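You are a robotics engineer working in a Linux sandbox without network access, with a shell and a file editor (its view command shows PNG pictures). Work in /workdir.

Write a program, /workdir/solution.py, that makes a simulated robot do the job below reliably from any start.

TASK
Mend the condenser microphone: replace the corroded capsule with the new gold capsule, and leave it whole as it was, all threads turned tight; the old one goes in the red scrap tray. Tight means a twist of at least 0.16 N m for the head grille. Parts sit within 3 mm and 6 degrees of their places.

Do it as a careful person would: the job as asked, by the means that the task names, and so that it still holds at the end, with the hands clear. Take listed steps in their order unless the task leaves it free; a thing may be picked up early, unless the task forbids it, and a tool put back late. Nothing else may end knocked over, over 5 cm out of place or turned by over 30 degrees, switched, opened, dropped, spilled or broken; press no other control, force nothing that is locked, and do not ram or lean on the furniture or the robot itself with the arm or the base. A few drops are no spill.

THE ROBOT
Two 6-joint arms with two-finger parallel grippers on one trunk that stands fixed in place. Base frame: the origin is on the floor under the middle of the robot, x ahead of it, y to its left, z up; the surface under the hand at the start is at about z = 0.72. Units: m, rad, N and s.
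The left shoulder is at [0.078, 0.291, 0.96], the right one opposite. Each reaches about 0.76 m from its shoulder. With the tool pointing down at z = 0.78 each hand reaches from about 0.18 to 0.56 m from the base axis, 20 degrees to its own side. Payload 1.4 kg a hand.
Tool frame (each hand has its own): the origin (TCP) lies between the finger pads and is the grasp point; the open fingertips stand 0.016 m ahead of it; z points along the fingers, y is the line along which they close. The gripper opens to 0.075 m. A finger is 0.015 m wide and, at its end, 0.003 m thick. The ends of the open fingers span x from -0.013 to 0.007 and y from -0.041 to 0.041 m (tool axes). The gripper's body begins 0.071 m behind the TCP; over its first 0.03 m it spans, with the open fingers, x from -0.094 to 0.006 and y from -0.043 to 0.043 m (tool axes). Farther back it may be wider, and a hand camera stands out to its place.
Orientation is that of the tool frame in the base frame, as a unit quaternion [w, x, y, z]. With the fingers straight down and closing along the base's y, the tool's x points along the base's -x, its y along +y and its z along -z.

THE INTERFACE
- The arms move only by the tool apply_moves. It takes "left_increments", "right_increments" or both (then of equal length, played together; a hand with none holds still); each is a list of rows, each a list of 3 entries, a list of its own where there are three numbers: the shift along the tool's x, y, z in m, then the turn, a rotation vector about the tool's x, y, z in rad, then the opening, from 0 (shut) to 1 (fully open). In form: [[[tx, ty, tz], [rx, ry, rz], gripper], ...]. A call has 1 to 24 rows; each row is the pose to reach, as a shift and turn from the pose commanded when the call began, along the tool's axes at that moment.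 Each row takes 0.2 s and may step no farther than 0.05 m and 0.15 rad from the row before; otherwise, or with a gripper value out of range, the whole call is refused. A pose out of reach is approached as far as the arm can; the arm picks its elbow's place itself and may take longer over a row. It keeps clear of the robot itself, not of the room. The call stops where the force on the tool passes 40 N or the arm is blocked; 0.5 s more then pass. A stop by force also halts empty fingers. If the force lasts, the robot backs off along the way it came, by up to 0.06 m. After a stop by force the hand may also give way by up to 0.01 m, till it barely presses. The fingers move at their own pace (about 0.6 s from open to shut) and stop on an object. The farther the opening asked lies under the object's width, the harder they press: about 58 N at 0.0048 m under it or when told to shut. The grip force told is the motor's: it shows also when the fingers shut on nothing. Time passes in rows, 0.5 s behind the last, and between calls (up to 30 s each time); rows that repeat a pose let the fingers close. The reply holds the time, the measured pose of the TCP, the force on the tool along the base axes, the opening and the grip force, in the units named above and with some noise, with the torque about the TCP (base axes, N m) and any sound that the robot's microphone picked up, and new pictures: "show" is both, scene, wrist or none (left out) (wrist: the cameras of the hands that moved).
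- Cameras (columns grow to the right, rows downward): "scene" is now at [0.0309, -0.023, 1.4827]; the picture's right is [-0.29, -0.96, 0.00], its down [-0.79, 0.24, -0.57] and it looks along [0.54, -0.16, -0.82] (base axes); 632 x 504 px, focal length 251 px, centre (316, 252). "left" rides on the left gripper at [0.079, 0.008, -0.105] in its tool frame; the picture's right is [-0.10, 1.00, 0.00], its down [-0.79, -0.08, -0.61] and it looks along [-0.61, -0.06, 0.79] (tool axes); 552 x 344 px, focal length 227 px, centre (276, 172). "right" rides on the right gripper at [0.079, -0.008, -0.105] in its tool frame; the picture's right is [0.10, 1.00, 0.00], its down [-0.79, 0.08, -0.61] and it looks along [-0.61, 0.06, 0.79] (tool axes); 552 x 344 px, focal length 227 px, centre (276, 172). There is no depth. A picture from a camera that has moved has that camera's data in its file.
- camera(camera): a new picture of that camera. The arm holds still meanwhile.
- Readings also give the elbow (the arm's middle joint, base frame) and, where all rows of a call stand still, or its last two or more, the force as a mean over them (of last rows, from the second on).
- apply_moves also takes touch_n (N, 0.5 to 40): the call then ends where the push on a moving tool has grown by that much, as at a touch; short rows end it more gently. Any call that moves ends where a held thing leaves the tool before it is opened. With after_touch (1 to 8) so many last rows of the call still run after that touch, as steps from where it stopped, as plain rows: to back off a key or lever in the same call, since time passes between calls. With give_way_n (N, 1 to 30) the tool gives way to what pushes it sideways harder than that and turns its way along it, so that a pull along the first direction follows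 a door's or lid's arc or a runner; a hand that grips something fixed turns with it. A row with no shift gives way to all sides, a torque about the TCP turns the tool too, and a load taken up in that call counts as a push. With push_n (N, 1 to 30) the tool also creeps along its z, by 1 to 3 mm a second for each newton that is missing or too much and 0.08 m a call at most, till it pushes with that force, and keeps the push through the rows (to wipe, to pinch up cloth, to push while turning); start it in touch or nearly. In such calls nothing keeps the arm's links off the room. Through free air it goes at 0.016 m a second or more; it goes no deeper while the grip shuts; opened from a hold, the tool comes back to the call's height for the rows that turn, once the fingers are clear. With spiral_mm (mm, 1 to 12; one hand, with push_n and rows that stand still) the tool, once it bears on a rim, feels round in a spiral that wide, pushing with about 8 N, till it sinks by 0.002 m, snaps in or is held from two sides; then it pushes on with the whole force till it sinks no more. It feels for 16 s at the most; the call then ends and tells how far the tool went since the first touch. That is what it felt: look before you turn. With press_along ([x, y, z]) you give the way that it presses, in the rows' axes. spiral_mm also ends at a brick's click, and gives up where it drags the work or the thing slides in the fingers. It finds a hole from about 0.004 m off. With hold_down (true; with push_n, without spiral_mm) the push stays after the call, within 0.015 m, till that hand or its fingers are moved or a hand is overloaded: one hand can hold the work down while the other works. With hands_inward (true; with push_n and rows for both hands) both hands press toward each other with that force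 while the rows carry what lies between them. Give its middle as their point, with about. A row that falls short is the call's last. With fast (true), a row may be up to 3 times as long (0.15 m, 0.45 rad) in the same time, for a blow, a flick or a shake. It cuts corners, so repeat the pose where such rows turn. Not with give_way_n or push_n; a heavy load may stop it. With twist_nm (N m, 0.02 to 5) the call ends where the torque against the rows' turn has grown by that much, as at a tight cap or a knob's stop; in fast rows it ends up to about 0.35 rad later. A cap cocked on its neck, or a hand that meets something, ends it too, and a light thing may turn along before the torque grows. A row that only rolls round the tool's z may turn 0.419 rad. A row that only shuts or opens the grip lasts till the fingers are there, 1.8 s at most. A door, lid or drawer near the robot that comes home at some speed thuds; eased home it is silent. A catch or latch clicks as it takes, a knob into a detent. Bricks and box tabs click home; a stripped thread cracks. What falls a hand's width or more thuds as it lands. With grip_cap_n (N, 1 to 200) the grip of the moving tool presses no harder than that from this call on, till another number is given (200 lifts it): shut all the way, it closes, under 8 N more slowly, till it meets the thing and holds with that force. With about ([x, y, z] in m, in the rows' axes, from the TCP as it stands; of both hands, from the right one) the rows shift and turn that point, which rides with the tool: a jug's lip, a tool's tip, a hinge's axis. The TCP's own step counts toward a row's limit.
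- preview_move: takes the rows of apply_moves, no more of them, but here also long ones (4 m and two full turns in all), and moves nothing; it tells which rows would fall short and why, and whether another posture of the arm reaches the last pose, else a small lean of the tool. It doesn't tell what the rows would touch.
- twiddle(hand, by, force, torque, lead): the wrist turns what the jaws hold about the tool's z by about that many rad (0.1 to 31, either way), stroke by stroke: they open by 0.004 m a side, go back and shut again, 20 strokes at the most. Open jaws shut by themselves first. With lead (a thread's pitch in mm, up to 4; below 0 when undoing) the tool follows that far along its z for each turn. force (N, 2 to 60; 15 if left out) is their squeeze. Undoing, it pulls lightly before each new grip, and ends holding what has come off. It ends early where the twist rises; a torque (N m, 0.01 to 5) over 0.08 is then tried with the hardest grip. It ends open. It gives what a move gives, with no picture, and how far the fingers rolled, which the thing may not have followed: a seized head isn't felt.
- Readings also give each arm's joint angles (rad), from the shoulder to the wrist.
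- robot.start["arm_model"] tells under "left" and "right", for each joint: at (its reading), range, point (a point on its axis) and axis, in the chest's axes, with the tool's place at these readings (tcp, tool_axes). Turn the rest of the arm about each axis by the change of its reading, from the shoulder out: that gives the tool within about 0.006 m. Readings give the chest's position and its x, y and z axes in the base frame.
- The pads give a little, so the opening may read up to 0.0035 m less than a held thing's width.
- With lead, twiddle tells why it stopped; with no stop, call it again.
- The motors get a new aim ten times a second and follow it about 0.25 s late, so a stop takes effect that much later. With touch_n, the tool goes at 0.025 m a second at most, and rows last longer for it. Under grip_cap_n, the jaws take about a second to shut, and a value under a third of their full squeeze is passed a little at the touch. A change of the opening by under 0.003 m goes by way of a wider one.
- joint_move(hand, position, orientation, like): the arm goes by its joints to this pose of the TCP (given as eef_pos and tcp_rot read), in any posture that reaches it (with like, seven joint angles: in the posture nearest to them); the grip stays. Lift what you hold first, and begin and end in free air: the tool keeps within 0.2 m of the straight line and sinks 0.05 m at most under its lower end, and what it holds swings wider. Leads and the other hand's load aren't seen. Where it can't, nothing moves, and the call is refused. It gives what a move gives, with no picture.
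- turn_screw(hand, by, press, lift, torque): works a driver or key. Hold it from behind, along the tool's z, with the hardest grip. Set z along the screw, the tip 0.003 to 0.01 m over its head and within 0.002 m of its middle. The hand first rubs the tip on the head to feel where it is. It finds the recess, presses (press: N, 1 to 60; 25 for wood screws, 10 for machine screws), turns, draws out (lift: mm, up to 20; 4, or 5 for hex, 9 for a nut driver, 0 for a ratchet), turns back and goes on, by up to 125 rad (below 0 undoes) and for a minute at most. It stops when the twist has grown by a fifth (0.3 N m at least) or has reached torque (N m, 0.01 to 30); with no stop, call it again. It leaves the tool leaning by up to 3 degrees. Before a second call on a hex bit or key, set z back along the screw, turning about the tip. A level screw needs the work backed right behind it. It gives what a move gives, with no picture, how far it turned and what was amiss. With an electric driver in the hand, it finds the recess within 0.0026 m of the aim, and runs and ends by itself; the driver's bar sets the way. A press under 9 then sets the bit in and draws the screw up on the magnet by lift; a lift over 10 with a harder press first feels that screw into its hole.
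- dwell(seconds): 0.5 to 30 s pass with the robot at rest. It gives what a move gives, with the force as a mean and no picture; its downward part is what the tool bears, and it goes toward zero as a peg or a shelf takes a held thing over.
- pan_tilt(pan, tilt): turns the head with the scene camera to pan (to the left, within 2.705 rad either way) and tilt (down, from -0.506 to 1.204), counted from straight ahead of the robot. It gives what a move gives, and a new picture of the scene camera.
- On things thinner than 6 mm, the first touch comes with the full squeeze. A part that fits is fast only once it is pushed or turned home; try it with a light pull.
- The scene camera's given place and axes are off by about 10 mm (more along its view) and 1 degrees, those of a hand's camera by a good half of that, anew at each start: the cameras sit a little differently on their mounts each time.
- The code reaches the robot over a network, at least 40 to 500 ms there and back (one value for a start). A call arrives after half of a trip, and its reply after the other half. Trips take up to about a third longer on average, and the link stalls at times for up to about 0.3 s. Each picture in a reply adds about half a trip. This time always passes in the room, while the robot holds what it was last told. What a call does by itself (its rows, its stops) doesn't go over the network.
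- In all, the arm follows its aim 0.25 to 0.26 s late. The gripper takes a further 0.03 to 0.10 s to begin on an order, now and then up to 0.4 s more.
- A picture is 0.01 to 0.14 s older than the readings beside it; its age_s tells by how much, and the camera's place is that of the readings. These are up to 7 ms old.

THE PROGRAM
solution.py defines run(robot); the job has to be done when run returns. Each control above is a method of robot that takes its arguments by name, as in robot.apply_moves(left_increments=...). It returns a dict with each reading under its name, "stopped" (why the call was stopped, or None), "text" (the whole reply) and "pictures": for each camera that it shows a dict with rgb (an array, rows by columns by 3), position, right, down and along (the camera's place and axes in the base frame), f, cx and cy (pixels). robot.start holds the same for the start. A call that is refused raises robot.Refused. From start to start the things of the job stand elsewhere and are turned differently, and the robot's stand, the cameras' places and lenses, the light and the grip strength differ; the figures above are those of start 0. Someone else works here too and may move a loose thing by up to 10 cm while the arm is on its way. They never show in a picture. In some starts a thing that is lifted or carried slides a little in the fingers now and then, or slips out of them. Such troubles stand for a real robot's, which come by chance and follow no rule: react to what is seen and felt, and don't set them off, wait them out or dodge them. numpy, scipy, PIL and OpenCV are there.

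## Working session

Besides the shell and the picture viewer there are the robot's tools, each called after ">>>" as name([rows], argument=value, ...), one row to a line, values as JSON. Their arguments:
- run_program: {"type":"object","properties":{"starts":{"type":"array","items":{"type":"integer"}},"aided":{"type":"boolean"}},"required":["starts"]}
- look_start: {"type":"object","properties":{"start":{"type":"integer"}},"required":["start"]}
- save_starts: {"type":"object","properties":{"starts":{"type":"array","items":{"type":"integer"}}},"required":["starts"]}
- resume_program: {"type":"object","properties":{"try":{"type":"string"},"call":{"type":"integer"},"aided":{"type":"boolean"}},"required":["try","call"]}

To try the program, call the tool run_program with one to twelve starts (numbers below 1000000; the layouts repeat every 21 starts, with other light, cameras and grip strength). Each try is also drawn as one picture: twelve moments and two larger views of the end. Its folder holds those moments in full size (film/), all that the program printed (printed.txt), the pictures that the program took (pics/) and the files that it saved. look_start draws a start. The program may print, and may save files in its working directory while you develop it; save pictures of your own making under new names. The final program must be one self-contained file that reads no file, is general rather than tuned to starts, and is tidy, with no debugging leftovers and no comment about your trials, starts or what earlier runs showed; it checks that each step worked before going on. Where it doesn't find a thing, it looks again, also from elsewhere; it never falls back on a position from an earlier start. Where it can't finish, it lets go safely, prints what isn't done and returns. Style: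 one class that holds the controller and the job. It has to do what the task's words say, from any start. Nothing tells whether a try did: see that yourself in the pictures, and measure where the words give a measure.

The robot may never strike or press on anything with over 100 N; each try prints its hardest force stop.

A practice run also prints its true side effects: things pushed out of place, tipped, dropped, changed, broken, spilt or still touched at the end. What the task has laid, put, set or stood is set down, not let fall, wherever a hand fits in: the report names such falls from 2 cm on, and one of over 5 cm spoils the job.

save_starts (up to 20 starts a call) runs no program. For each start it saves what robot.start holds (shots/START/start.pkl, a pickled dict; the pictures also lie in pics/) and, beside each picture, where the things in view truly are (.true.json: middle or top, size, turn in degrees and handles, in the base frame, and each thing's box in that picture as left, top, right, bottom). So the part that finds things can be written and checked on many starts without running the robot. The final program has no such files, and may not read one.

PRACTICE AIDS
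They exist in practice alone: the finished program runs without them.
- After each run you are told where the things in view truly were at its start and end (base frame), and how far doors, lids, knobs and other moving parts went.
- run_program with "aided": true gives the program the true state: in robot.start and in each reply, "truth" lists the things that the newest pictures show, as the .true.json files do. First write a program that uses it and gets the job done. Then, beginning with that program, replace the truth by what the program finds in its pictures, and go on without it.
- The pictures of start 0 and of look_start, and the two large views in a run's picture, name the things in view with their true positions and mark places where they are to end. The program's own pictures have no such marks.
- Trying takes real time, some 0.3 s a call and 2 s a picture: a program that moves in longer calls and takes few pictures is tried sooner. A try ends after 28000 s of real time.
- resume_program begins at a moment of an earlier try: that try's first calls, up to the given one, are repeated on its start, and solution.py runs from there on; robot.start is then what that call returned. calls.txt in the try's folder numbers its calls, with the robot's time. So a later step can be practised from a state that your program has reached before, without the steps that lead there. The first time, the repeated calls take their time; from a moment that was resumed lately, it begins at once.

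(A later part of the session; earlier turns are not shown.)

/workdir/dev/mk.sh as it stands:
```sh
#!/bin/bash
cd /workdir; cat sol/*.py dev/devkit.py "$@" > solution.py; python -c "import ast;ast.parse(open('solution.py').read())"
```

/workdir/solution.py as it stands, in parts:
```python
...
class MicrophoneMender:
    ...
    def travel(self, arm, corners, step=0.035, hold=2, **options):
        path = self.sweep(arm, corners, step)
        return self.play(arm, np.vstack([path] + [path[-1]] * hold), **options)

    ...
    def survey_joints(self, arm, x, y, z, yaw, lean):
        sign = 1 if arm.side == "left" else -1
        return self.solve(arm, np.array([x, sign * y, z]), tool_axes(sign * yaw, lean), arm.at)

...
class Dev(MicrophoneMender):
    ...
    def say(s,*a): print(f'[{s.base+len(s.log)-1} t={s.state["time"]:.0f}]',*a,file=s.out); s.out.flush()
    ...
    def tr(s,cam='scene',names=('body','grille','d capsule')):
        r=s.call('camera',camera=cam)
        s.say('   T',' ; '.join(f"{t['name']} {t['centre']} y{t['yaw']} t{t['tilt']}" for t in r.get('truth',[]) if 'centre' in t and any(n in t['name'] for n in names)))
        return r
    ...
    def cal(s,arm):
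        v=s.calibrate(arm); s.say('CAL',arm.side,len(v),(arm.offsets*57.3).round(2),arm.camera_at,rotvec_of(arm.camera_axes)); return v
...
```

```bash
cd /workdir; ls runs; cat dev/x3.py dev/x4.py dev/x5.py dev/x6.py dev/x7.py; cat dev/viz.py dev/mont.py dev/crop.py
```

```text
003_start5
004_start0
005_start0
006_start0
007_start11
007_start2
007_start8
008_start11
008_start2
009_start11
009_start2
010_start2
011_start2
012_start2
013_start2
014_start2
015_start2
016_start2
017_start2
018_start2
def experiment(s):
    L,Rt=s.arms['left'],s.arms['right']; A=np.array
    L.droop=A([0,-0.004,-0.006,0.002,0,0])
    s.tr(); mic=A(s.truth('microphone body')['centre'])*[1,1,0]+[0.001,0,0]
    R=tool_axes(-0.7); p=A([0.32,0.02,0.94])
    s.travel(L,s.solve(L,p,R),step=0.025)
    p[2]=0.77; s.glide(L,s.line(L,s.joints(L),p,R,0.015)); s.rep(L,'low',p)
    p[2]=0.738; s.glide(L,s.line(L,s.joints(L),p,R,0.006)); s.rep(L,'down',p)
    s.set_grip(L,0.075,show='wrist'); s.tr()
    p[2]=0.80; s.glide(L,s.line(L,s.joints(L),p,R,0.012),show='wrist'); s.rep(L,'up',p)
    p[2]=0.93; s.travel(L,s.line(L,L.command,p,R),show='wrist')
    R=tool_axes(np.radians(-49),0.35); p=mic+[0,0,0.858]
    h=p-R[:,2]*0.05
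    q=s.solve(L,h+[0,0,0.03],R); s.travel(L,q,show='wrist',grip=0.65)
    s.glide(L,s.line(L,s.joints(L),p,R,0.012),show='wrist'); s.rep(L,'at',p)
    q=s.solve(L,p,R); s.settle(L,q); s.rep(L,'settled',p); s.tr('left')
    s.set_grip(L,0,25,show='wrist'); s.rep(L,'shut',p); s.tr()
    q0=L.command.copy(); p0,R0=s.pose(L,q0)
    for dz in (0.01,0.017,0.024,0.031,0.04,0.05):
        s.play(L,[s.solve(L,p0+[0,0,dz],R0)]*3); s.rep(L,f'pull {dz}',p)
        if s.pose(L)[0][2]>p[2]+0.012: break
    s.tr('left'); s.tr()
    q=s.solve(L,p+[0,0,0.05]+R[:,0]*0.02,R); s.travel(L,q,show='wrist',step=0.02)
    for off in (0.0,0.002,0.004):
        t=p+[0,0,0.018]+R[:,1]*off
        q=s.solve(L,t,R); s.travel(L,q,step=0.02); s.settle(L,q,0.0007); s.rep(L,f'hover {off}',t); s.tr('left')
        s.glide(L,s.line(L,s.joints(L),t-[0,0,0.018],R,0.004)); s.rep(L,'glide',p); s.tr('left')
        for dz in (0.015,0.025,0.04):
            s.play(L,[s.solve(L,t-[0,0,0.018+dz],R)+L.droop]*3); s.rep(L,f'push {dz}',p)
        s.tr('left')
        s.play(L,[s.solve(L,t-[0,0,0.018],R)+L.droop]*2)
        for dz in (0.017,0.024,0.031,0.04,0.05):
            s.play(L,[s.solve(L,p+[0,0,dz],R)+L.droop]*3); s.rep(L,f'pull {dz}',p)
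            if s.pose(L)[0][2]>p[2]+0.012: break
    s.tr()
def experiment(s):
    L,Rt=s.arms['left'],s.arms['right']; A=np.array
    R=tool_axes(np.radians(-49),0.35); p=A([0.4825,0.1209,0.8581]); X=heading(np.radians(-49)); Y=cross(UP,X)
    s.set_grip(L,0,200); s.rep(L,'hard')
    def lat(): d=s.pose(L)[0]-p; return f'x{d@X*1000:.1f} y{d@Y*1000:.1f} z{d[2]*1000:.1f} '
    def out():
        q=s.joints(L); t=s.pose(L)[0]
        s.glide(L,s.line(L,q,A([t[0],t[1],p[2]+0.022]),None,0.006)); s.rep(L,'out '+lat())
    def down(off):
        t=p+[0,0,0.012]+off
        q=s.solve(L,t,R); s.glide(L,[q]); s.settle(L,q,0.0006,4); s.say('hover',off*1000,lat())
        s.glide(L,s.line(L,s.joints(L),t-[0,0,0.013],R,0.004)); s.rep(L,'glide '+lat())
        return t
    for off in (0*X,0.0012*X,0.0012*Y,-0.002*X):
        t=down(off)
        for dz in (0.012,0.02):
            s.play(L,[s.solve(L,t-[0,0,0.012+dz],R)+L.droop]*3); s.rep(L,f'push {dz} '+lat())
        s.tr('left',('corr',)); s.play(L,[s.joints(L)]*2); out()
    for off in (0.003*X,-0.002*X+0.002*Y):
        t=down(off)
        c=s.solve(L,t-[0,0,0.012+0.006],R)+L.droop; J=s.chain(L,c)[2]; rows=[]
        for k in range(22):
            a=k*2*np.pi/6; v=np.r_[(np.cos(a)*X+np.sin(a)*Y),0,0,0]; dq=np.linalg.solve(J,v)
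            rows.append(c+dq*0.003*min(1,(k+3)/12)+0.9*FRICTION*np.tanh(np.linalg.solve(J,np.r_[np.cos(a+0.5)*X+np.sin(a+0.5)*Y,0,0,0])/1.0))
        s.play(L,rows+[c,c],fast=True); s.rep(L,'wiggle '+lat()); s.tr('left',('corr',)); s.play(L,[s.joints(L)]*2); out()
    for off in (0.003*X,):
        t=down(off)
        r=s.call('apply_moves',left_increments=[[[0,0,0],[0,0,0],0.0]]*3,push_n=8,spiral_mm=4,press_along=(s.chain(L,L.command)[1].T@-UP).tolist())
        s.rep(L,'spiral '+lat()); s.tr('left',('corr','body'))
        s.play(L,[L.command]*3); s.rep(L,'still '+lat())
        L.command=s.joints(L); out(); out()
    q=s.solve(L,p+[0,0,0.05],R); s.travel(L,q); s.shake_in(L,q); s.rep(L,'lost')
    pp,RR=s.chain(L,q)[:2]; x,y,z,w=Rotation.from_matrix(RR).as_quat()
    s.call('joint_move',hand='left',position=pp.tolist(),orientation=[w,x,y,z]); s.rep(L,'joint_move'); s.shake_in(L,q); s.rep(L,'found')
def experiment(s):
    L,Rt=s.arms['left'],s.arms['right']; A=np.array
    s.tr('left')
    g=A(s.truth('head grille')['centre'])*[1,1,0]+[0.001,-0.001,0]; R=tool_axes(np.arctan2(g[1]-0.3,g[0]-0.06)); g=g+R[:,0]*0.044
    q=s.solve(L,g+[0,0,0.81],R); s.travel(L,q,show='wrist')
    P=s.line(L,s.joints(L),g+[0,0,0.743],R,0.012); s.glide(L,P); s.settle(L,P[-1]); s.rep(L,'at',g+[0,0,0.743])
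    s.set_grip(L,0,30,show='wrist'); s.rep(L,'shut'); assert s.state['left_width']>0.04
    s.glide(L,s.line(L,s.joints(L),g+[0,0,0.93]+R[:,0]*0.06,R,0.025),show='wrist'); s.tr()
    mic=A([0.4835,0.1205,0]); az=np.arctan2(mic[1]-0.3,mic[0]-0.06); R=tool_axes(az); m=mic+R[:,0]*0.044
    q=s.solve(L,m+[0,0,0.915],R); s.travel(L,q,step=0.025); s.settle(L,q); s.rep(L,'hover',m+[0,0,0.915]); s.tr('left')
    P=s.line(L,s.joints(L),m+[0,0,0.857],R,0.008); s.glide(L,P); s.rep(L,'low',m+[0,0,0.857]); s.settle(L,P[-1]); s.rep(L,'low',m+[0,0,0.857]); s.tr('left')
    P=s.line(L,s.joints(L),m+[0,0,0.842],R,0.004); s.glide(L,P); s.rep(L,'on',m+[0,0,0.842]); s.tr('left')
    q0=s.solve(L,m+[0,0,0.830],R)+L.droop; s.play(L,[q0]*3); s.rep(L,'press'); s.tr('left')
    e=A([0,0,0,0,0,1.]); q0=q0*(1-e)
    s.play(L,np.vstack([np.linspace(L.command,q0+1.2*e,10),q0+1.2*e])); s.rep(L,'back'); s.tr('left')
    for n in range(9):
        r=s.play(L,np.linspace(L.command,q0-1.8*e,1+int((L.command[5]+1.8)/0.125)),twist_nm=0.2); s.rep(L,'roll'); s.tr('left')
        if r['stopped'] and n>2: break
        s.play(L,[s.joints(L)]*2); s.set_grip(L,0.075); q1=L.command*(1-e)
        s.play(L,np.linspace(L.command,q1+1.8*e,11),fast=True); s.set_grip(L,0,30); s.rep(L,'shut')
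    c=L.command.copy()
    for k in range(1,10):
        s.play(L,[c-e*0.025*k]*3); s.rep(L,f'tight {k}')
        if k%3==0: s.tr('left')
    s.play(L,[s.joints(L)]*2); s.set_grip(L,0.075); s.tr('left')
def creep(s,arm,goal,n=6,tag=''):
    lag=np.tile(0.6*FRICTION,(2,1))
    for k in range(n):
        q=s.joints(arm); err=goal-q; J=s.chain(arm,q)[2]
        gap=J@err
        s.say(tag,'creep',k,'err',(err*1000).round(1),'gap',(gap[:3]*1000).round(2),'lag',((arm.command-q)*1000).round(0))
        act=np.abs(err)>np.array([0.0006,0.0008,0.0008,0.002,0.002,0.006])
        if not act.any() or k==n-1: break
        sg=np.sign(err)*act; idx=(sg>0).astype(int); l=lag[idx,np.arange(6)]
        cmd=q+arm.droop+act*(err+sg*l)
        s.play(arm,[(arm.command+cmd)/2,cmd,cmd])
        q2=s.joints(arm); moved=(q2-q)*sg>0.0007
        new=np.where(moved,(cmd-arm.droop-q2)*sg,l+np.abs(err)+0.15*FRICTION)
        lag[idx[act],np.arange(6)[act]]=new[act]
def experiment(s):
    L,Rt=s.arms['left'],s.arms['right']; A=np.array
    mic=A([0.4839,0.1223,0]); az=np.arctan2(mic[1]-0.3,mic[0]-0.06); R=tool_axes(az); m=mic+R[:,0]*0.044
    s.say('droop',L.droop)
    for d in ([0.002,0,0.858],[-0.001,0.001,0.856],[0,-0.001,0.859],[0,0,0.852]):
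        creep(s,L,s.solve(L,m+d,R),7); s.rep(L,'crept',m+d)
    s.tr('left')
    goal=s.solve(L,m+[0,0,0.844],R); e1=A([0,1.,0,0,0,0])
    creep(s,L,goal-0.016*e1,7); s.rep(L,'pre',m+[0,0,0.844]); s.tr('left')
    q0=s.joints(L)+L.droop
    for k in range(1,8):
        s.play(L,[q0+e1*(0.014+0.007*k)]*2); s.rep(L,f'sh {k}',m+[0,0,0.844])
        if k%2: s.tr('left')
    q0=L.command.copy()
    e=A([0,0,0,0,0,1.]); q0=q0*(1-e)
    s.play(L,np.vstack([np.linspace(L.command,q0+1.2*e,10),q0+1.2*e])); s.rep(L,'back'); s.tr('left')
    for k in range(3):
        s.play(L,np.vstack([np.linspace(L.command,q0+(0.2-k)*e,9)]+[q0+(0.2-k)*e])); s.rep(L,'roll'); s.tr('left')
    s.tr()
def experiment(s):
    L,Rt=s.arms['left'],s.arms['right']; A=np.array
    e=A([0,0,0,0,0,1.])
    s.play(L,[s.joints(L)+L.droop]*2); s.rep(L,'relax'); s.set_grip(L,0.075); s.rep(L,'open'); s.tr('left')
    mic=A([0.4839,0.1223,0]); az=np.arctan2(mic[1]-0.3,mic[0]-0.06); R=tool_axes(az); m=mic+R[:,0]*0.044
    q0=s.solve(L,m+[0,0,0.842],R)*(1-e)
    s.play(L,np.linspace(L.command,q0+L.droop+1.8*e,11),fast=True); s.settle(L,q0+1.8*e); s.rep(L,'back'); s.tr('left')
    q0=q0+L.droop
    for n in range(7):
        s.set_grip(L,0,30); s.rep(L,'shut'); 
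        if n<2: s.tr('left')
        for k in range(3):
            r=s.play(L,np.linspace(L.command,q0+(0.6-1.2*k)*e,10),twist_nm=0.25); s.rep(L,'roll'); 
            if n<2 or k==2 or r['stopped']: s.tr('left')
            if r['stopped']: break
        if r['stopped']: break
        s.set_grip(L,0.075)
        s.play(L,np.linspace(L.command,q0+1.8*e,11),fast=True)
    c=L.command.copy()
    for k in range(1,9):
        s.play(L,[c-e*0.025*k]*3); s.rep(L,f'tight {k}')
        if k%2==0: s.tr('left')
    s.play(L,[s.joints(L)]*2); s.set_grip(L,0.075); s.tr('left')
import numpy as np, cv2, pickle
from scipy.spatial.transform import Rotation as Rot
def camR(p): return np.array([p['right'],p['down'],p['along']]).T
def proj(p,X,pos=None,R=None):
    pos=p['position'] if pos is None else pos; R=camR(p) if R is None else R
    c=(np.asarray(X)-pos)@R
    return np.stack([p['cx']+p['f']*c[...,0]/c[...,2],p['cy']+p['f']*c[...,1]/c[...,2]],-1)
def ring(c,r,n=60,ax=(0,0,1)):
    ax=np.array(ax,float); u=np.cross(ax,[0.3,0.1,0.9]); u/=np.linalg.norm(u); v=np.cross(ax,u)
    t=np.linspace(0,2*np.pi,n); return np.array(c)+r*(np.outer(np.cos(t),u)+np.outer(np.sin(t),v))
def canvas(p,sc): return cv2.resize(np.ascontiguousarray(p['rgb'][...,::-1]),None,fx=sc,fy=sc,interpolation=cv2.INTER_CUBIC)
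def line(im,uv,sc,col=(0,255,0)): cv2.polylines(im,[np.round((uv*sc-0.5)*16).astype(np.int32)],False,col,1,cv2.LINE_AA,4)
def dots(im,uv,sc,col=(0,255,0),r=1):
    for u in uv:
        if np.all(np.abs(u)<5000): cv2.circle(im,tuple(np.round((u*sc-0.5)*16).astype(int)),int(r*16),col,-1,cv2.LINE_AA,4)
def sheet(ims,cols,out):
    h=max(i.shape[0] for i in ims);w=max(i.shape[1] for i in ims)
    W=np.zeros((h*((len(ims)+cols-1)//cols),w*cols,3),np.uint8)
    for i,im in enumerate(ims): W[h*(i//cols):h*(i//cols)+im.shape[0],w*(i%cols):w*(i%cols)+im.shape[1]]=im
    cv2.imwrite(out,W)
def pics(run,cam=None):
    L=pickle.load(open(f'{run}/log.pkl','rb'))
    return [(i,c,p,r) for i,(n,k,r) in enumerate(L) for c,p in (r.get('pictures') or {}).items() if cam is None or c in cam]
import sys,glob
from PIL import Image,ImageDraw
# usage: mont.py rundir out scale cols names...
d,out,sc,cols=sys.argv[1],sys.argv[2],float(sys.argv[3]),int(sys.argv[4])
fs=[]
for n in sys.argv[5:]: fs+=sorted(glob.glob(f'{d}/pics/{n}.png'))
ims=[]
for f in fs:
    im=Image.open(f).convert('RGB')
    if 'scene' not in f: im=im.rotate(180)
    im=im.resize((int(im.width*sc),int(im.height*sc)),Image.LANCZOS); ImageDraw.Draw(im).text((3,3),f.split('/')[-1],fill=(0,255,0)); ims.append(im)
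w=max(i.width for i in ims);h=max(i.height for i in ims)
W=Image.new('RGB',(w*cols,h*((len(ims)+cols-1)//cols)))
for i,im in enumerate(ims): W.paste(im,(w*(i%cols),h*(i//cols)))
W.save(out)
# usage: crop.py RUN out scale cols halfw halfh calls...   crops around TCP (hand pictures, upright)
import sys; sys.path.insert(0,'dev')
from viz import *
run,out,sc,cols,hw,hh=sys.argv[1],sys.argv[2],float(sys.argv[3]),int(sys.argv[4]),int(sys.argv[5]),int(sys.argv[6])
L=pickle.load(open(f'{run}/log.pkl','rb')); base=pickle.load(open(f'{run}/base.pkl','rb'))
want=[int(x) for x in sys.argv[7:]]; ims=[]
for i,x in enumerate(L):
    for c,p in (x[2].get('pictures') or {}).items():
        if c=='scene' or (want and i+base not in want) or (not want and i==0): continue
        im=p['rgb'][::-1,::-1,::-1]; v=min(195,344-hh)
        im=np.ascontiguousarray(im[max(0,v-hh):v+hh,276-hw:276+hw]); im=np.clip(255*(im/255.)**0.8,0,255).astype(np.uint8)
        im=cv2.resize(im,None,fx=sc,fy=sc,interpolation=cv2.INTER_CUBIC); cv2.putText(im,str(i+base),(3,14),0,0.5,(0,255,0),1); ims.append(im)
sheet(ims,cols,out)
```

View /workdir/start0/pics/000_scene.png

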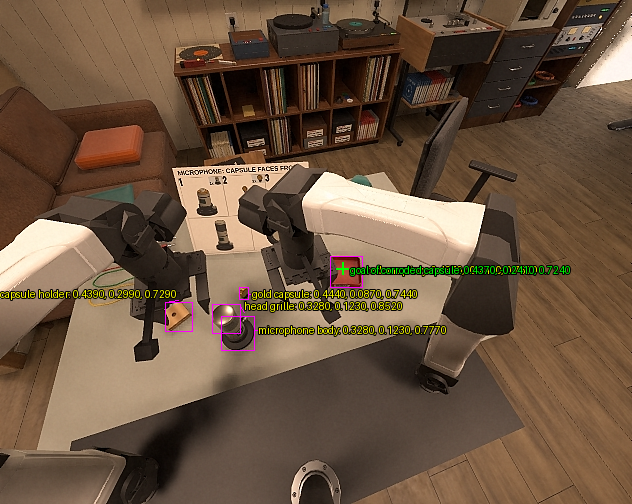

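```bash
cd /workdir; cat > tmp/lay.py <<'E'
import json,glob,numpy as np
for s in range(21):
    T={}
    for f in sorted(glob.glob(f'shots/{s}/pics/*.true.json')):
        d=json.load(open(f)); d=d if isinstance(d,list) else d.get('things',d)
        for t in d:
            if 'centre' in t: T[t['name']]=t
    print(s,' | '.join(f"{n[:14]} {t['centre']} y{t.get('yaw')} t{t.get('tilt')}" for n,t in sorted(T.items()) if 'grille' not in n))
E
python tmp/lay.py; cat shots/0/pics/*scene*.true.json | head -c 2500; cat runs/018_start2/printed.txt | tail -30
```

```text
0 capsule holder [0.439, 0.299, 0.729] y-61.0 t0 | gold capsule [0.444, 0.087, 0.744] y-42.0 t0 | microphone bod [0.328, 0.123, 0.777] y-42.0 t0 | red scrap tray [0.437, -0.241, 0.732] y-109.0 t0 | yellow jack pl [0.592, 0.34, 0.727] y180.0 t90
1 capsule holder [0.511, 0.374, 0.729] y-103.0 t0 | gold capsule [0.591, 0.366, 0.744] y40.0 t0 | microphone bod [0.478, 0.27, 0.777] y-90.0 t0 | red scrap tray [0.469, -0.102, 0.732] y-72.0 t0 | teal band t-sh [0.824, -0.31, 0.755] yNone tNone
2 capsule holder [0.443, 0.294, 0.729] y-106.0 t0 | gold capsule [0.451, 0.235, 0.744] y83.0 t0 | green jack plu [0.66, 0.339, 0.727] y180.0 t90 | microphone bod [0.483, 0.123, 0.777] y-139.0 t0 | red scrap tray [0.396, -0.231, 0.732] y-123.0 t0 | yellow jack pl [0.593, 0.339, 0.727] y180.0 t90 | yellow session [0.575, 0.475, 0.723] yNone tNone
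3 capsule holder [0.563, 0.351, 0.729] y-87.0 t0 | gold capsule [0.536, 0.419, 0.744] y-11.0 t0 | microphone bod [0.524, 0.206, 0.777] y-106.0 t0 | red scrap tray [0.536, 0.058, 0.732] y14.0 t0
4 gold capsule [0.588, 0.145, 0.744] y66.0 t0 | microphone bod [0.416, 0.192, 0.777] y-97.0 t0 | red scrap tray [0.518, -0.157, 0.732] y-74.0 t0
5 capsule holder [0.488, 0.232, 0.729] y-102.0 t0 | gold capsule [0.478, -0.055, 0.744] y-145.0 t0 | microphone bod [0.5, 0.049, 0.777] y-96.0 t0 | red scrap tray [0.479, -0.298, 0.732] y-88.0 t0 | yellow jack pl [0.608, 0.289, 0.727] y180.0 t90
6 capsule holder [0.563, 0.27, 0.729] y-90.0 t0 | gold capsule [0.655, 0.246, 0.744] y177.0 t0 | microphone bod [0.476, 0.1, 0.777] y-58.0 t0 | red scrap tray [0.546, -0.258, 0.732] y-89.0 t0
7 gold capsule [0.524, 0.179, 0.744] y-30.0 t0 | microphone bod [0.432, 0.167, 0.777] y-85.0 t0 | red scrap tray [0.45, -0.15, 0.732] y-64.0 t0
8 capsule holder [0.475, 0.248, 0.729] y-88.0 t0 | gold capsule [0.445, -0.008, 0.744] y0.0 t0 | microphone bod [0.465, 0.126, 0.777] y-133.0 t0 | red scrap tray [0.441, -0.258, 0.732] y-88.0 t0 | yellow jack pl [0.608, 0.289, 0.727] y180.0 t90
9 capsule holder [0.482, 0.288, 0.729] y-63.0 t0 | gold capsule [0.466, 0.052, 0.744] y-150.0 t0 | microphone bod [0.393, 0.142, 0.777] y-80.0 t0 | red scrap tray [0.446, -0.213, 0.732] y-121.0 t0 | yellow jack pl [0.643, 0.339, 0.727] y180.0 t90
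10 capsule holder [0.48, 0.385, 0.729] y-85.0 t0 | gold capsule [0.503, 0.437, 0.744] y-11.0 t0 | microphone bod [0.541, 0.224, 0.777] y-118.0 t0 | red scrap tray [0.445, -0.143, 0.732] y-95.0 t0
11 capsule holder [0.471, 0.342, 0.729] y-98.0 t0 | gold capsule [0.546, 0.269, 0.744] y46.0 t0 | microphone bod [0.519, 0.148, 0.777] y-58.0 t0 | red scrap tray [0.523, -0.172, 0.732] y-71.0 t0
12 capsule holder [0.439, 0.317, 0.729] y-116.0 t0 | gold capsule [0.481, 0.398, 0.744] y-38.0 t0 | green jack plu [0.659, 0.39, 0.727] y180.0 t90 | microphone bod [0.431, 0.137, 0.777] y-145.0 t0 | red scrap tray [0.413, -0.152, 0.732] y-128.0 t0 | yellow jack pl [0.592, 0.39, 0.727] y180.0 t90 | yellow session [0.575, 0.525, 0.723] yNone tNone
13 capsule holder [0.483, 0.355, 0.729] y-107.0 t0 | gold capsule [0.401, 0.371, 0.744] y33.0 t0 | microphone bod [0.494, 0.219, 0.777] y-44.0 t0 | red scrap tray [0.414, 0.034, 0.732] y73.0 t0 | teal band t-sh [0.774, -0.36, 0.755] yNone tNone | yellow jack pl [0.608, 0.39, 0.727] y-180.0 t90
14 capsule holder [0.418, 0.292, 0.729] y-96.0 t0 | gold capsule [0.43, 0.209, 0.728] y180.0 t97 | green jack plu [0.625, 0.34, 0.727] y-180.0 t90 | microphone bod [0.323, 0.179, 0.777] y-76.0 t0 | red scrap tray [0.454, -0.015, 0.732] y58.0 t0 | yellow jack pl [0.592, 0.34, 0.727] y180.0 t90 | yellow session [0.575, 0.475, 0.723] yNone tNone
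15 capsule holder [0.553, 0.293, 0.729] y-91.0 t0 | gold capsule [0.567, 0.092, 0.744] y-96.0 t0 | microphone bod [0.542, 0.181, 0.777] y-103.0 t0 | red scrap tray [0.56, -0.256, 0.732] y-69.0 t0
16 capsule holder [0.453, 0.388, 0.729] y-102.0 t0 | gold capsule [0.542, 0.435, 0.744] y-80.0 t0 | microphone bod [0.512, 0.148, 0.777] y-99.0 t0 | red scrap tray [0.484, -0.108, 0.732] y-79.0 t0 | yellow jack pl [0.608, 0.439, 0.727] y180.0 t90
17 capsule holder [0.55, 0.331, 0.729] y-95.0 t0 | gold capsule [0.502, 0.306, 0.744] y-51.0 t0 | microphone bod [0.499, 0.104, 0.777] y-47.0 t0 | red scrap tray [0.505, -0.162, 0.732] y-99.0 t0
18 capsule holder [0.592, 0.388, 0.729] y-98.0 t0 | gold capsule [0.518, 0.128, 0.744] y-14.0 t0 | microphone bod [0.5, 0.27, 0.777] y-61.0 t0
19 capsule holder [0.491, 0.324, 0.729] y-61.0 t0 | gold capsule [0.358, 0.298, 0.744] y45.0 t0 | microphone bod [0.516, 0.084, 0.777] y-71.0 t0 | red scrap tray [0.5, -0.158, 0.732] y-111.0 t0
20 capsule holder [0.468, 0.32, 0.729] y-97.0 t0 | gold capsule [0.472, 0.432, 0.744] y83.0 t0 | microphone bod [0.37, 0.159, 0.777] y-144.0 t0 | red scrap tray [0.496, -0.188, 0.732] y-114.0 t0 | yellow jack pl [0.608, 0.39, 0.727] y-180.0 t90
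{"time_s": 0.0, "things": [{"name": "microphone body", "centre": [0.328, 0.123, 0.777], "size": [0.092, 0.092, 0.113], "yaw": -42.0, "tilt": 0, "foot_top_z": [0.72, 0.833], "box": [221, 316, 254, 350]}, {"name": "gold capsule", "centre": [0.444, 0.087, 0.744], "size": [0.034, 0.02, 0.049], "yaw": -42.0, "tilt": 0, "foot_top_z": [0.72, 0.769], "box": [239, 287, 248, 299]}, {"name": "head grille", "centre": [0.328, 0.123, 0.852], "size": [0.054, 0.054, 0.067], "yaw": -42.0, "tilt": 0, "foot_top_z": [0.818, 0.885], "box": [212, 304, 240, 333]}, {"name": "red scrap tray", "top": [0.437, -0.241, 0.724], "size": [0.12, 0.1], "yaw": -109.0}, {"name": "capsule holder", "centre": [0.439, 0.299, 0.729], "size": [0.07, 0.06, 0.019], "yaw": -61.0, "tilt": 0, "foot_top_z": [0.72, 0.739], "box": [165, 302, 192, 331]}, {"name": "red scrap tray", "centre": [0.437, -0.241, 0.732], "size": [0.13, 0.11, 0.025], "yaw": -109.0, "tilt": 0, "foot_top_z": [0.72, 0.745], "box": [330, 256, 362, 287]}, {"name": "yellow jack plug", "centre": [0.558, 0.34, 0.727], "size": [0.014, 0.014, 0.075], "yaw": -180.0, "tilt": 90, "foot_top_z": [0.72, 0.734]}, {"name": "yellow jack plug", "centre": [0.592, 0.34, 0.727], "size": [0.014, 0.014, 0.075], "yaw": 180.0, "tilt": 90, "foot_top_z": [0.72, 0.734]}]}
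```

```bash
cd /workdir; cat dev/x2.py; cat runs/010_start2/dev.txt | head -20; ls runs/010_start2; cat runs/010_start2/printed.txt | tail
```

```text
def experiment(s):
    L,Rt=s.arms['left'],s.arms['right']
    s.tr(); mic=np.array(s.truth('microphone body')['centre'])*[1,1,0]
    e=np.array([0,0,0,0,0,-1.]); q0=L.command*(1+e)
    p0,R0=s.pose(L,q0); qu=s.solve(L,p0+[0,0,0.025],R0,q0)
    for n in range(6):
        s.play(L,np.linspace(L.command,q0+1.8*e,11),fast=True); s.rep(L,'wound')
        s.set_grip(L,0,30); s.rep(L,'shut')
        s.play(L,np.vstack([np.linspace(L.command,q0,14),q0])); s.rep(L,'roll'); z=s.pose(L)[0][2]
        s.play(L,np.vstack([np.linspace(q0,qu,5),qu,qu])); s.rep(L,'pull'); s.tr()
        if s.pose(L)[0][2]>z+0.005: break
        s.play(L,np.vstack([np.linspace(qu,q0,3),np.linspace(q0,q0-1.8*e,14),q0-1.8*e])); s.rep(L,'roll')
        s.set_grip(L,0.075)
    s.tr('left')
    P=s.line(L,L.command,p0+[0,0,0.095]); s.travel(L,P,step=0.015,show='wrist'); s.rep(L,'up'); s.tr()
    s.travel(L,s.solve(L,np.array([0.36,0.17,0.94]),tool_axes(-0.3,0.3)),step=0.02,show='wrist'); s.rep(L,'back'); s.tr()
[15 t=46] CAL left 13 [-0.    0.27  0.65 -0.3  -0.29 -0.57] [ 0.0825  0.01   -0.1136] [-0.485  -0.5478  1.6042]
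[16 t=46]   > camera taken
[16 t=46]    T microphone body [0.483, 0.123, 0.777] y-139.0 t0 ; gold capsule [0.451, 0.235, 0.744] y83.0 t0 ; head grille [0.483, 0.123, 0.852] y-139.0 t0
[21 t=73] hover p [0.444  0.1395 0.9157] ('miss', array([ 1.6, -0.5,  0.7])) z [ 0.006 -0.002 -1.   ] dq [ 2 -8 -3  5 -1  0] roll 0.009 F [4.6, -2.2, 0.7] T [0.01, 0.01, -0.05] w 0.075 g 0.1
[22 t=76] down p [0.4447 0.1388 0.844 ] ('miss', array([ 2.3, -1.2, 18. ])) z [ 0.025 -0.01  -1.   ] dq [  1  30   6 -17  -1   1] roll 0.009 F [-0.3, 0.1, 1.7] T [0.01, 0.11, 0.01] w 0.075 g 0.1
[25 t=89] settled p [0.4455 0.1394 0.8287] ('miss', array([ 3.1, -0.6,  2.7])) z [ 0.011 -0.005 -1.   ] dq [0 0 1 3 0 1] roll 0.01 F [2.6, -1.3, -0.4] T [0.01, -0.01, -0.05] w 0.075 g 0.1
[26 t=89]   > camera taken
[26 t=89]    T microphone body [0.483, 0.123, 0.777] y-139.0 t0 ; gold capsule [0.451, 0.235, 0.744] y83.0 t0 ; head grille [0.483, 0.123, 0.852] y-139.0 t0
[28 t=97] wound p [0.511  0.1586 0.8292]  z [ 0.012 -0.004 -1.   ] dq [  0   0   0   4   0 -30] roll -1.77 F [3.1, -0.6, -0.7] T [0.04, 0.0, 0.04] w 0.075 g 0.0
[29 t=99] shut p [0.5075 0.1599 0.8283]  z [-0.004  0.006 -1.   ] dq [ -1  -1  -3 -12  -4 -13] roll -1.787 F [-0.7, 0.1, 0.2] T [0.0, -0.08, 0.13] w 0.0488 g 28.3
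[30 t=99]   > camera taken
[30 t=99]    T microphone body [0.483, 0.123, 0.777] y-139.0 t0 ; gold capsule [0.451, 0.235, 0.744] y83.0 t0 ; head grille [0.483, 0.123, 0.852] y-140.0 t0
[31 t=103] roll p [0.4578 0.1627 0.829 ]  z [-0.013  0.005 -1.   ] dq [  0   0  -2 -20   1  32] roll -0.632 F [-1.4, -0.3, 2.3] T [-0.01, -0.14, -0.2] w 0.0488 g 27.9
[32 t=106] roll p [0.4355 0.1161 0.8296]  z [-0.016  0.002 -1.   ] dq [ -2   1  -3 -22   5  28] roll 0.572 F [0.9, -1.6, 2.7] T [0.11, -0.01, -0.13] w 0.0488 g 28.4
[33 t=108] roll p [0.4714 0.0789 0.8293]  z [-0.009 -0.003 -1.   ] dq [ -3   1  -2 -15   7  30] roll 1.77 F [1.2, -1.1, 0.6] T [0.22, 0.41, -0.15] w 0.0488 g 28.2
[34 t=108]   > camera taken
[34 t=108]    T microphone body [0.483, 0.123, 0.777] y-139.0 t0 ; gold capsule [0.451, 0.235, 0.744] y83.0 t0 ; head grille [0.483, 0.123, 0.852] y64.0 t0
[37 t=117] wound p [0.505  0.1591 0.8289]  z [-0.008 -0.    -1.   ] dq [ -3   1  -3 -15   4 -49] roll -1.751 F [-0.5, 0.8, 0.4] T [0.02, 0.04, 0.04] w 0.0748 g 0.1
[38 t=120] shut p [0.5061 0.1586 0.8288]  z [-0.009  0.001 -1.   ] dq [ -3   1  -2 -17   3 -15] roll -1.785 F [-0.3, -0.9, 1.2] T [-0.09, -0.1, -0.01] w 0.0493 g 28.4
[39 t=120]   > camera taken
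calls.txt
dev.txt
film
film.png
log.pkl
notes.pkl
pics
printed.txt
solution.py
```

```bash
cd /workdir; sed -n '/^def experiment/,$p' runs/010_start2/solution.py | head -12
cat > dev/x8.py <<'E'
def experiment(s):
    L,Rt=s.arms['left'],s.arms['right']
    s.travel(Rt,s.survey_joints(Rt,0.25,0.42,0.98,0.0,0.2))
    t=time.process_time(); s.cal(L); s.say('cpu',time.process_time()-t)
    s.tr()
E
dev/mk.sh dev/x8.py
```

```text
def experiment(s):
    L,Rt=s.arms['left'],s.arms['right']
    s.travel(Rt,s.survey_joints(Rt,0.25,0.35,0.98,0,0.2))
    s.call('pan_tilt',pan=0.1,tilt=1.0)
    s.cal(L); s.tr()
    mic=np.array(s.truth('microphone body')['centre'])*[1,1,0]
    az=np.arctan2(mic[1]-0.3,mic[0]-0.06); R=tool_axes(az)
    off=R[:,0]*0.044
    s.travel(L,s.solve(L,mic+off+[0,0,0.97],tool_axes(az,0.15)))
    q=s.solve(L,mic+off+[0,0,0.915],R); s.travel(L,q); s.settle(L,q,show='wrist'); s.rep(L,'hover',mic+off+[0,0,0.915])
    P=s.line(L,q,mic+off+[0,0,0.826]); s.travel(L,P+L.droop,step=0.02); s.rep(L,'down',mic+off+[0,0,0.826])
    s.settle(L,P[-1],show='wrist'); s.rep(L,'settled',mic+off+[0,0,0.826]); s.tr()
```

>>> run_program(starts=[0,1,3,5,6,10,14,15,19,20,26,27], aided=true)

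```text
start 0: the program ran to its end; ended at 50 s after 15 calls; force stops 0; side effects: none; picture: runs/019_start0/film.png
truly, at the start (base frame, m): microphone body middle [0.328, 0.123, 0.777], turned -42.0 degrees; gold capsule middle [0.444, 0.087, 0.744], turned -42.0 degrees; head grille middle [0.328, 0.123, 0.852], turned -42.0 degrees; red scrap tray top [0.437, -0.241, 0.724], turned -109.0 degrees; capsule holder middle [0.439, 0.299, 0.729], turned -61.0 degrees; red scrap tray middle [0.437, -0.241, 0.732], turned -109.0 degrees; yellow jack plug middle [0.558, 0.34, 0.727], turned -180.0 degrees; yellow jack plug middle [0.592, 0.34, 0.727], turned 180.0 degrees
truly, at the end (base frame, m): microphone body middle [0.328, 0.123, 0.777], turned -42.0 degrees; gold capsule middle [0.444, 0.087, 0.744], turned -42.0 degrees; head grille middle [0.328, 0.123, 0.852], turned -42.0 degrees; red scrap tray top [0.437, -0.241, 0.724], turned -109.0 degrees; capsule holder middle [0.439, 0.299, 0.729], turned -61.0 degrees; red scrap tray middle [0.437, -0.241, 0.732], turned -109.0 degrees; yellow jack plug middle [0.558, 0.34, 0.727], turned -180.0 degrees; yellow session lead middle [0.575, 0.475, 0.723]; yellow jack plug middle [0.592, 0.34, 0.727], turned 180.0 degrees

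start 1: the program ran to its end; ended at 44 s after 15 calls; force stops 0; side effects: none; picture: runs/019_start1/film.png
truly, at the start (base frame, m): microphone body middle [0.478, 0.27, 0.777], turned -90.0 degrees; gold capsule middle [0.591, 0.366, 0.744], turned 40.0 degrees; head grille middle [0.478, 0.27, 0.852], turned -90.0 degrees; red scrap tray top [0.469, -0.102, 0.724], turned -72.0 degrees; red scrap tray middle [0.469, -0.102, 0.732], turned -72.0 degrees; capsule holder middle [0.511, 0.374, 0.729], turned -103.0 degrees; teal band t-shirt middle [0.824, -0.31, 0.755], its own corners (two of the hem, then the upper outer ends) [[0.743, -0.305, 0.722], [0.819, -0.287, 0.721], [0.84, -0.408, 0.721], [0.763, -0.237, 0.723]], the middle of its top edge [0.916, -0.363, 0.722], 17% lying open
truly, at the end (base frame, m): microphone body middle [0.478, 0.27, 0.777], turned -90.0 degrees; gold capsule middle [0.591, 0.366, 0.744], turned 40.0 degrees; head grille middle [0.478, 0.27, 0.852], turned -90.0 degrees; red scrap tray top [0.469, -0.102, 0.724], turned -72.0 degrees; capsule holder middle [0.511, 0.374, 0.729], turned -103.0 degrees

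start 3: the program ran to its end; ended at 50 s after 15 calls; force stops 0; side effects: none; picture: runs/019_start3/film.png
truly, at the start (base frame, m): microphone body middle [0.524, 0.206, 0.777], turned -106.0 degrees; gold capsule middle [0.536, 0.419, 0.744], turned -11.0 degrees; head grille middle [0.524, 0.206, 0.852], turned -106.0 degrees; red scrap tray top [0.536, 0.058, 0.724], turned 14.0 degrees; red scrap tray middle [0.536, 0.058, 0.732], turned 14.0 degrees; capsule holder middle [0.563, 0.351, 0.729], turned -87.0 degrees
truly, at the end (base frame, m): microphone body middle [0.524, 0.206, 0.777], turned -106.0 degrees; gold capsule middle [0.536, 0.419, 0.744], turned -11.0 degrees; head grille middle [0.524, 0.206, 0.852], turned -106.0 degrees; red scrap tray top [0.536, 0.058, 0.724], turned 14.0 degrees; capsule holder middle [0.563, 0.351, 0.729], turned -87.0 degrees

start 5: the program ran to its end; ended at 49 s after 15 calls; force stops 0; side effects: none; picture: runs/019_start5/film.png
truly, at the start (base frame, m): microphone body middle [0.5, 0.049, 0.777], turned -96.0 degrees; gold capsule middle [0.478, -0.055, 0.744], turned -145.0 degrees; head grille middle [0.5, 0.049, 0.852], turned -96.0 degrees; red scrap tray top [0.479, -0.298, 0.724], turned -88.0 degrees; capsule holder middle [0.488, 0.232, 0.729], turned -102.0 degrees; red scrap tray middle [0.479, -0.298, 0.732], turned -88.0 degrees; yellow jack plug middle [0.608, 0.289, 0.727], turned 180.0 degrees
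truly, at the end (base frame, m): microphone body middle [0.5, 0.049, 0.777], turned -96.0 degrees; gold capsule middle [0.478, -0.055, 0.744], turned -145.0 degrees; head grille middle [0.5, 0.049, 0.852], turned -96.0 degrees; red scrap tray top [0.479, -0.298, 0.724], turned -88.0 degrees; red scrap tray middle [0.479, -0.298, 0.732], turned -88.0 degrees; capsule holder middle [0.488, 0.232, 0.729], turned -102.0 degrees; yellow session lead middle [0.625, 0.425, 0.723]

start 6: the program ran to its end; ended at 54 s after 15 calls; force stops 0; side effects: none; picture: runs/019_start6/film.png
truly, at the start (base frame, m): microphone body middle [0.476, 0.1, 0.777], turned -58.0 degrees; gold capsule middle [0.655, 0.246, 0.744], turned 177.0 degrees; head grille middle [0.476, 0.1, 0.852], turned -58.0 degrees; red scrap tray top [0.546, -0.258, 0.724], turned -89.0 degrees; capsule holder middle [0.563, 0.27, 0.729], turned -90.0 degrees; red scrap tray middle [0.546, -0.258, 0.732], turned -89.0 degrees
truly, at the end (base frame, m): microphone body middle [0.476, 0.1, 0.777], turned -58.0 degrees; gold capsule middle [0.655, 0.246, 0.744], turned 177.0 degrees; head grille middle [0.476, 0.1, 0.852], turned -58.0 degrees; red scrap tray top [0.546, -0.258, 0.724], turned -89.0 degrees; red scrap tray middle [0.546, -0.258, 0.732], turned -89.0 degrees; capsule holder middle [0.563, 0.27, 0.729], turned -90.0 degrees

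start 10: the program ran to its end; ended at 47 s after 15 calls; force stops 0; side effects: none; picture: runs/019_start10/film.png
truly, at the start (base frame, m): microphone body middle [0.541, 0.224, 0.777], turned -118.0 degrees; gold capsule middle [0.503, 0.437, 0.744], turned -11.0 degrees; head grille middle [0.541, 0.224, 0.852], turned -118.0 degrees; red scrap tray top [0.445, -0.143, 0.724], turned -95.0 degrees; red scrap tray middle [0.445, -0.143, 0.732], turned -95.0 degrees; capsule holder middle [0.48, 0.385, 0.729], turned -85.0 degrees
truly, at the end (base frame, m): microphone body middle [0.541, 0.224, 0.777], turned -118.0 degrees; gold capsule middle [0.503, 0.437, 0.744], turned -11.0 degrees; head grille middle [0.541, 0.224, 0.852], turned -118.0 degrees; red scrap tray top [0.445, -0.143, 0.724], turned -95.0 degrees; capsule holder middle [0.48, 0.385, 0.729], turned -85.0 degrees; red scrap tray middle [0.445, -0.143, 0.732], turned -95.0 degrees; yellow jack plug middle [0.608, 0.44, 0.727], turned -180.0 degrees

start 14: the program ran to its end; ended at 50 s after 15 calls; force stops 0; side effects: none; picture: runs/019_start14/film.png
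truly, at the start (base frame, m): microphone body middle [0.323, 0.179, 0.777], turned -76.0 degrees; gold capsule middle [0.43, 0.209, 0.728], turned 180.0 degrees; head grille middle [0.323, 0.179, 0.852], turned -76.0 degrees; red scrap tray top [0.454, -0.015, 0.724], turned 58.0 degrees; capsule holder middle [0.418, 0.292, 0.729], turned -96.0 degrees; red scrap tray middle [0.454, -0.015, 0.732], turned 58.0 degrees; yellow jack plug middle [0.558, 0.34, 0.727], turned -180.0 degrees; yellow jack plug middle [0.592, 0.34, 0.727], turned 180.0 degrees; green jack plug middle [0.625, 0.34, 0.727], turned -180.0 degrees; yellow session lead middle [0.575, 0.475, 0.723]
truly, at the end (base frame, m): microphone body middle [0.323, 0.179, 0.777], turned -76.0 degrees; gold capsule middle [0.43, 0.209, 0.728], turned 180.0 degrees; head grille middle [0.323, 0.179, 0.852], turned -76.0 degrees; red scrap tray top [0.454, -0.015, 0.724], turned 58.0 degrees; capsule holder middle [0.418, 0.292, 0.729], turned -96.0 degrees; yellow jack plug middle [0.558, 0.34, 0.727], turned -180.0 degrees; yellow session lead middle [0.575, 0.475, 0.723]; yellow jack plug middle [0.592, 0.34, 0.727], turned 180.0 degrees

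start 15: the program ran to its end; ended at 45 s after 15 calls; force stops 0; side effects: none; picture: runs/019_start15/film.png
truly, at the start (base frame, m): microphone body middle [0.542, 0.181, 0.777], turned -103.0 degrees; gold capsule middle [0.567, 0.092, 0.744], turned -96.0 degrees; head grille middle [0.542, 0.181, 0.852], turned -103.0 degrees; red scrap tray top [0.56, -0.256, 0.724], turned -69.0 degrees; capsule holder middle [0.553, 0.293, 0.729], turned -91.0 degrees; red scrap tray middle [0.56, -0.256, 0.732], turned -69.0 degrees
truly, at the end (base frame, m): microphone body middle [0.542, 0.181, 0.777], turned -103.0 degrees; gold capsule middle [0.567, 0.092, 0.744], turned -96.0 degrees; head grille middle [0.542, 0.181, 0.852], turned -103.0 degrees; red scrap tray top [0.56, -0.256, 0.724], turned -69.0 degrees; capsule holder middle [0.553, 0.293, 0.729], turned -91.0 degrees; red scrap tray middle [0.56, -0.256, 0.732], turned -69.0 degrees

start 19: the program ran to its end; ended at 47 s after 15 calls; force stops 0; side effects: none; picture: runs/019_start19/film.png
truly, at the start (base frame, m): microphone body middle [0.516, 0.084, 0.777], turned -71.0 degrees; gold capsule middle [0.358, 0.298, 0.744], turned 45.0 degrees; head grille middle [0.516, 0.084, 0.852], turned -71.0 degrees; red scrap tray top [0.5, -0.158, 0.724], turned -111.0 degrees; capsule holder middle [0.491, 0.324, 0.729], turned -61.0 degrees; red scrap tray middle [0.5, -0.158, 0.732], turned -111.0 degrees
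truly, at the end (base frame, m): microphone body middle [0.516, 0.084, 0.777], turned -71.0 degrees; gold capsule middle [0.358, 0.298, 0.744], turned 45.0 degrees; head grille middle [0.516, 0.084, 0.852], turned -71.0 degrees; red scrap tray top [0.5, -0.158, 0.724], turned -111.0 degrees; capsule holder middle [0.491, 0.324, 0.729], turned -61.0 degrees; yellow jack plug middle [0.608, 0.389, 0.727], turned 180.0 degrees; red scrap tray middle [0.5, -0.158, 0.732], turned -111.0 degrees

start 20: the program ran to its end; ended at 47 s after 15 calls; force stops 0; side effects: none; picture: runs/019_start20/film.png
truly, at the start (base frame, m): microphone body middle [0.37, 0.159, 0.777], turned -144.0 degrees; gold capsule middle [0.472, 0.432, 0.744], turned 83.0 degrees; head grille middle [0.37, 0.159, 0.852], turned -144.0 degrees; red scrap tray top [0.496, -0.188, 0.724], turned -114.0 degrees; capsule holder middle [0.468, 0.32, 0.729], turned -97.0 degrees; red scrap tray middle [0.496, -0.188, 0.732], turned -114.0 degrees; yellow jack plug middle [0.608, 0.39, 0.727], turned -180.0 degrees
truly, at the end (base frame, m): microphone body middle [0.37, 0.159, 0.777], turned -144.0 degrees; gold capsule middle [0.472, 0.432, 0.744], turned 83.0 degrees; head grille middle [0.37, 0.159, 0.852], turned -144.0 degrees; red scrap tray top [0.496, -0.188, 0.724], turned -114.0 degrees; capsule holder middle [0.468, 0.32, 0.729], turned -97.0 degrees; red scrap tray middle [0.496, -0.188, 0.732], turned -114.0 degrees; yellow jack plug middle [0.608, 0.39, 0.727], turned -180.0 degrees

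start 26: the program ran to its end; ended at 55 s after 15 calls; force stops 0; side effects: none; picture: runs/019_start26/film.png
truly, at the start (base frame, m): microphone body middle [0.5, 0.049, 0.777], turned -96.0 degrees; gold capsule middle [0.478, -0.055, 0.744], turned -145.0 degrees; head grille middle [0.5, 0.049, 0.852], turned -96.0 degrees; red scrap tray top [0.479, -0.298, 0.724], turned -88.0 degrees; capsule holder middle [0.488, 0.232, 0.729], turned -102.0 degrees; red scrap tray middle [0.479, -0.298, 0.732], turned -88.0 degrees; yellow jack plug middle [0.608, 0.289, 0.727], turned 180.0 degrees
truly, at the end (base frame, m): microphone body middle [0.5, 0.049, 0.777], turned -96.0 degrees; gold capsule middle [0.478, -0.055, 0.744], turned -145.0 degrees; head grille middle [0.5, 0.049, 0.852], turned -96.0 degrees; red scrap tray top [0.479, -0.298, 0.724], turned -88.0 degrees; red scrap tray middle [0.479, -0.298, 0.732], turned -88.0 degrees; capsule holder middle [0.488, 0.232, 0.729], turned -102.0 degrees; yellow session lead middle [0.625, 0.425, 0.723]

start 27: the program ran to its end; ended at 46 s after 15 calls; force stops 0; side effects: none; picture: runs/019_start27/film.png
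truly, at the start (base frame, m): microphone body middle [0.476, 0.1, 0.777], turned -58.0 degrees; gold capsule middle [0.655, 0.246, 0.744], turned 177.0 degrees; head grille middle [0.476, 0.1, 0.852], turned -58.0 degrees; red scrap tray top [0.546, -0.258, 0.724], turned -89.0 degrees; capsule holder middle [0.563, 0.27, 0.729], turned -90.0 degrees; red scrap tray middle [0.546, -0.258, 0.732], turned -89.0 degrees
truly, at the end (base frame, m): microphone body middle [0.476, 0.1, 0.777], turned -58.0 degrees; gold capsule middle [0.655, 0.246, 0.744], turned 177.0 degrees; head grille middle [0.476, 0.1, 0.852], turned -58.0 degrees; red scrap tray top [0.546, -0.258, 0.724], turned -89.0 degrees; red scrap tray middle [0.546, -0.258, 0.732], turned -89.0 degrees; capsule holder middle [0.563, 0.27, 0.729], turned -90.0 degrees
```

```bash
cd /workdir; for r in runs/019_*; do echo $r; head -3 $r/dev.txt | cut -c1-200; done; python dev/mont.py runs/019_start14 tmp/m.png 0.8 4 '*left'
```

```text
runs/019_start0
[14 t=46] CAL left 13 [-0.    0.39  0.38 -3.1   1.58  1.23] [ 0.0817  0.007  -0.1058] [-0.4991 -0.5412  1.6049]
[14 t=46] cpu 3.9579393929999998
[15 t=46]   > camera taken
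runs/019_start1
[14 t=40] CAL left 13 [-0.    0.52  0.45  0.85  0.9   0.46] [ 0.0738  0.0048 -0.1033] [-0.4925 -0.5355  1.6046]
[14 t=40] cpu 4.7117285419999995
[15 t=40]   > camera taken
runs/019_start10
[14 t=42] CAL left 13 [-0.    0.79  0.41 -1.44 -2.14  0.99] [ 0.0871  0.0107 -0.1124] [-0.4977 -0.5553  1.59  ]
[14 t=42] cpu 4.673489568
[15 t=42]   > camera taken
runs/019_start14
[14 t=44] CAL left 13 [ 0.    0.39  0.55  2.36 -1.72  0.97] [ 0.0778  0.005  -0.1107] [-0.4937 -0.5405  1.604 ]
[14 t=44] cpu 5.761493587
[15 t=44]   > camera taken
runs/019_start15
[14 t=41] CAL left 13 [ 0.    0.53  0.17 -3.71  0.18 -0.51] [ 0.0824  0.0079 -0.1173] [-0.4892 -0.5482  1.595 ]
[14 t=41] cpu 4.47349398
[15 t=41]   > camera taken
runs/019_start19
[14 t=41] CAL left 13 [ 0.    0.86  0.88  0.51  0.11 -0.39] [ 0.076   0.0013 -0.1041] [-0.4945 -0.5576  1.5961]
[14 t=41] cpu 5.583442593999999
[15 t=41]   > camera taken
runs/019_start20
[14 t=43] CAL left 13 [-0.    0.51  0.58  3.42  0.97  1.75] [ 0.0696  0.0041 -0.1018] [-0.4938 -0.5526  1.6013]
[14 t=43] cpu 4.068070545
[15 t=43]   > camera taken
runs/019_start26
[14 t=49] CAL left 13 [-0.   -0.09  0.47  3.72 -3.17  1.14] [ 0.0709  0.001  -0.0999] [-0.4852 -0.5423  1.6048]
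[14 t=49] cpu 5.748163892
[15 t=49]   > camera taken
runs/019_start27
[14 t=41] CAL left 13 [ 0.    0.46  0.46 -0.83  1.55 -0.56] [ 0.0789  0.009  -0.1155] [-0.4989 -0.5623  1.6045]
[14 t=41] cpu 5.289785416
[15 t=41]   > camera taken
runs/019_start3
[14 t=45] CAL left 13 [ 0.    0.73  0.38 -0.56 -0.04 -4.54] [ 0.07    0.0134 -0.0948] [-0.5055 -0.5401  1.5991]
[14 t=45] cpu 4.059717966
[15 t=45]   > camera taken
runs/019_start5
[14 t=44] CAL left 13 [ 0.    0.18  0.48  3.47 -3.16  1.21] [ 0.0745  0.0041 -0.096 ] [-0.5    -0.5536  1.5926]
[14 t=44] cpu 4.204332217
[15 t=44]   > camera taken
runs/019_start6
[14 t=48] CAL left 13 [-0.    0.71  0.16 -0.78  1.58 -0.54] [ 0.0703  0.009  -0.0954] [-0.4894 -0.5388  1.5899]
[14 t=48] cpu 4.320835367000001
[15 t=48]   > camera taken
```

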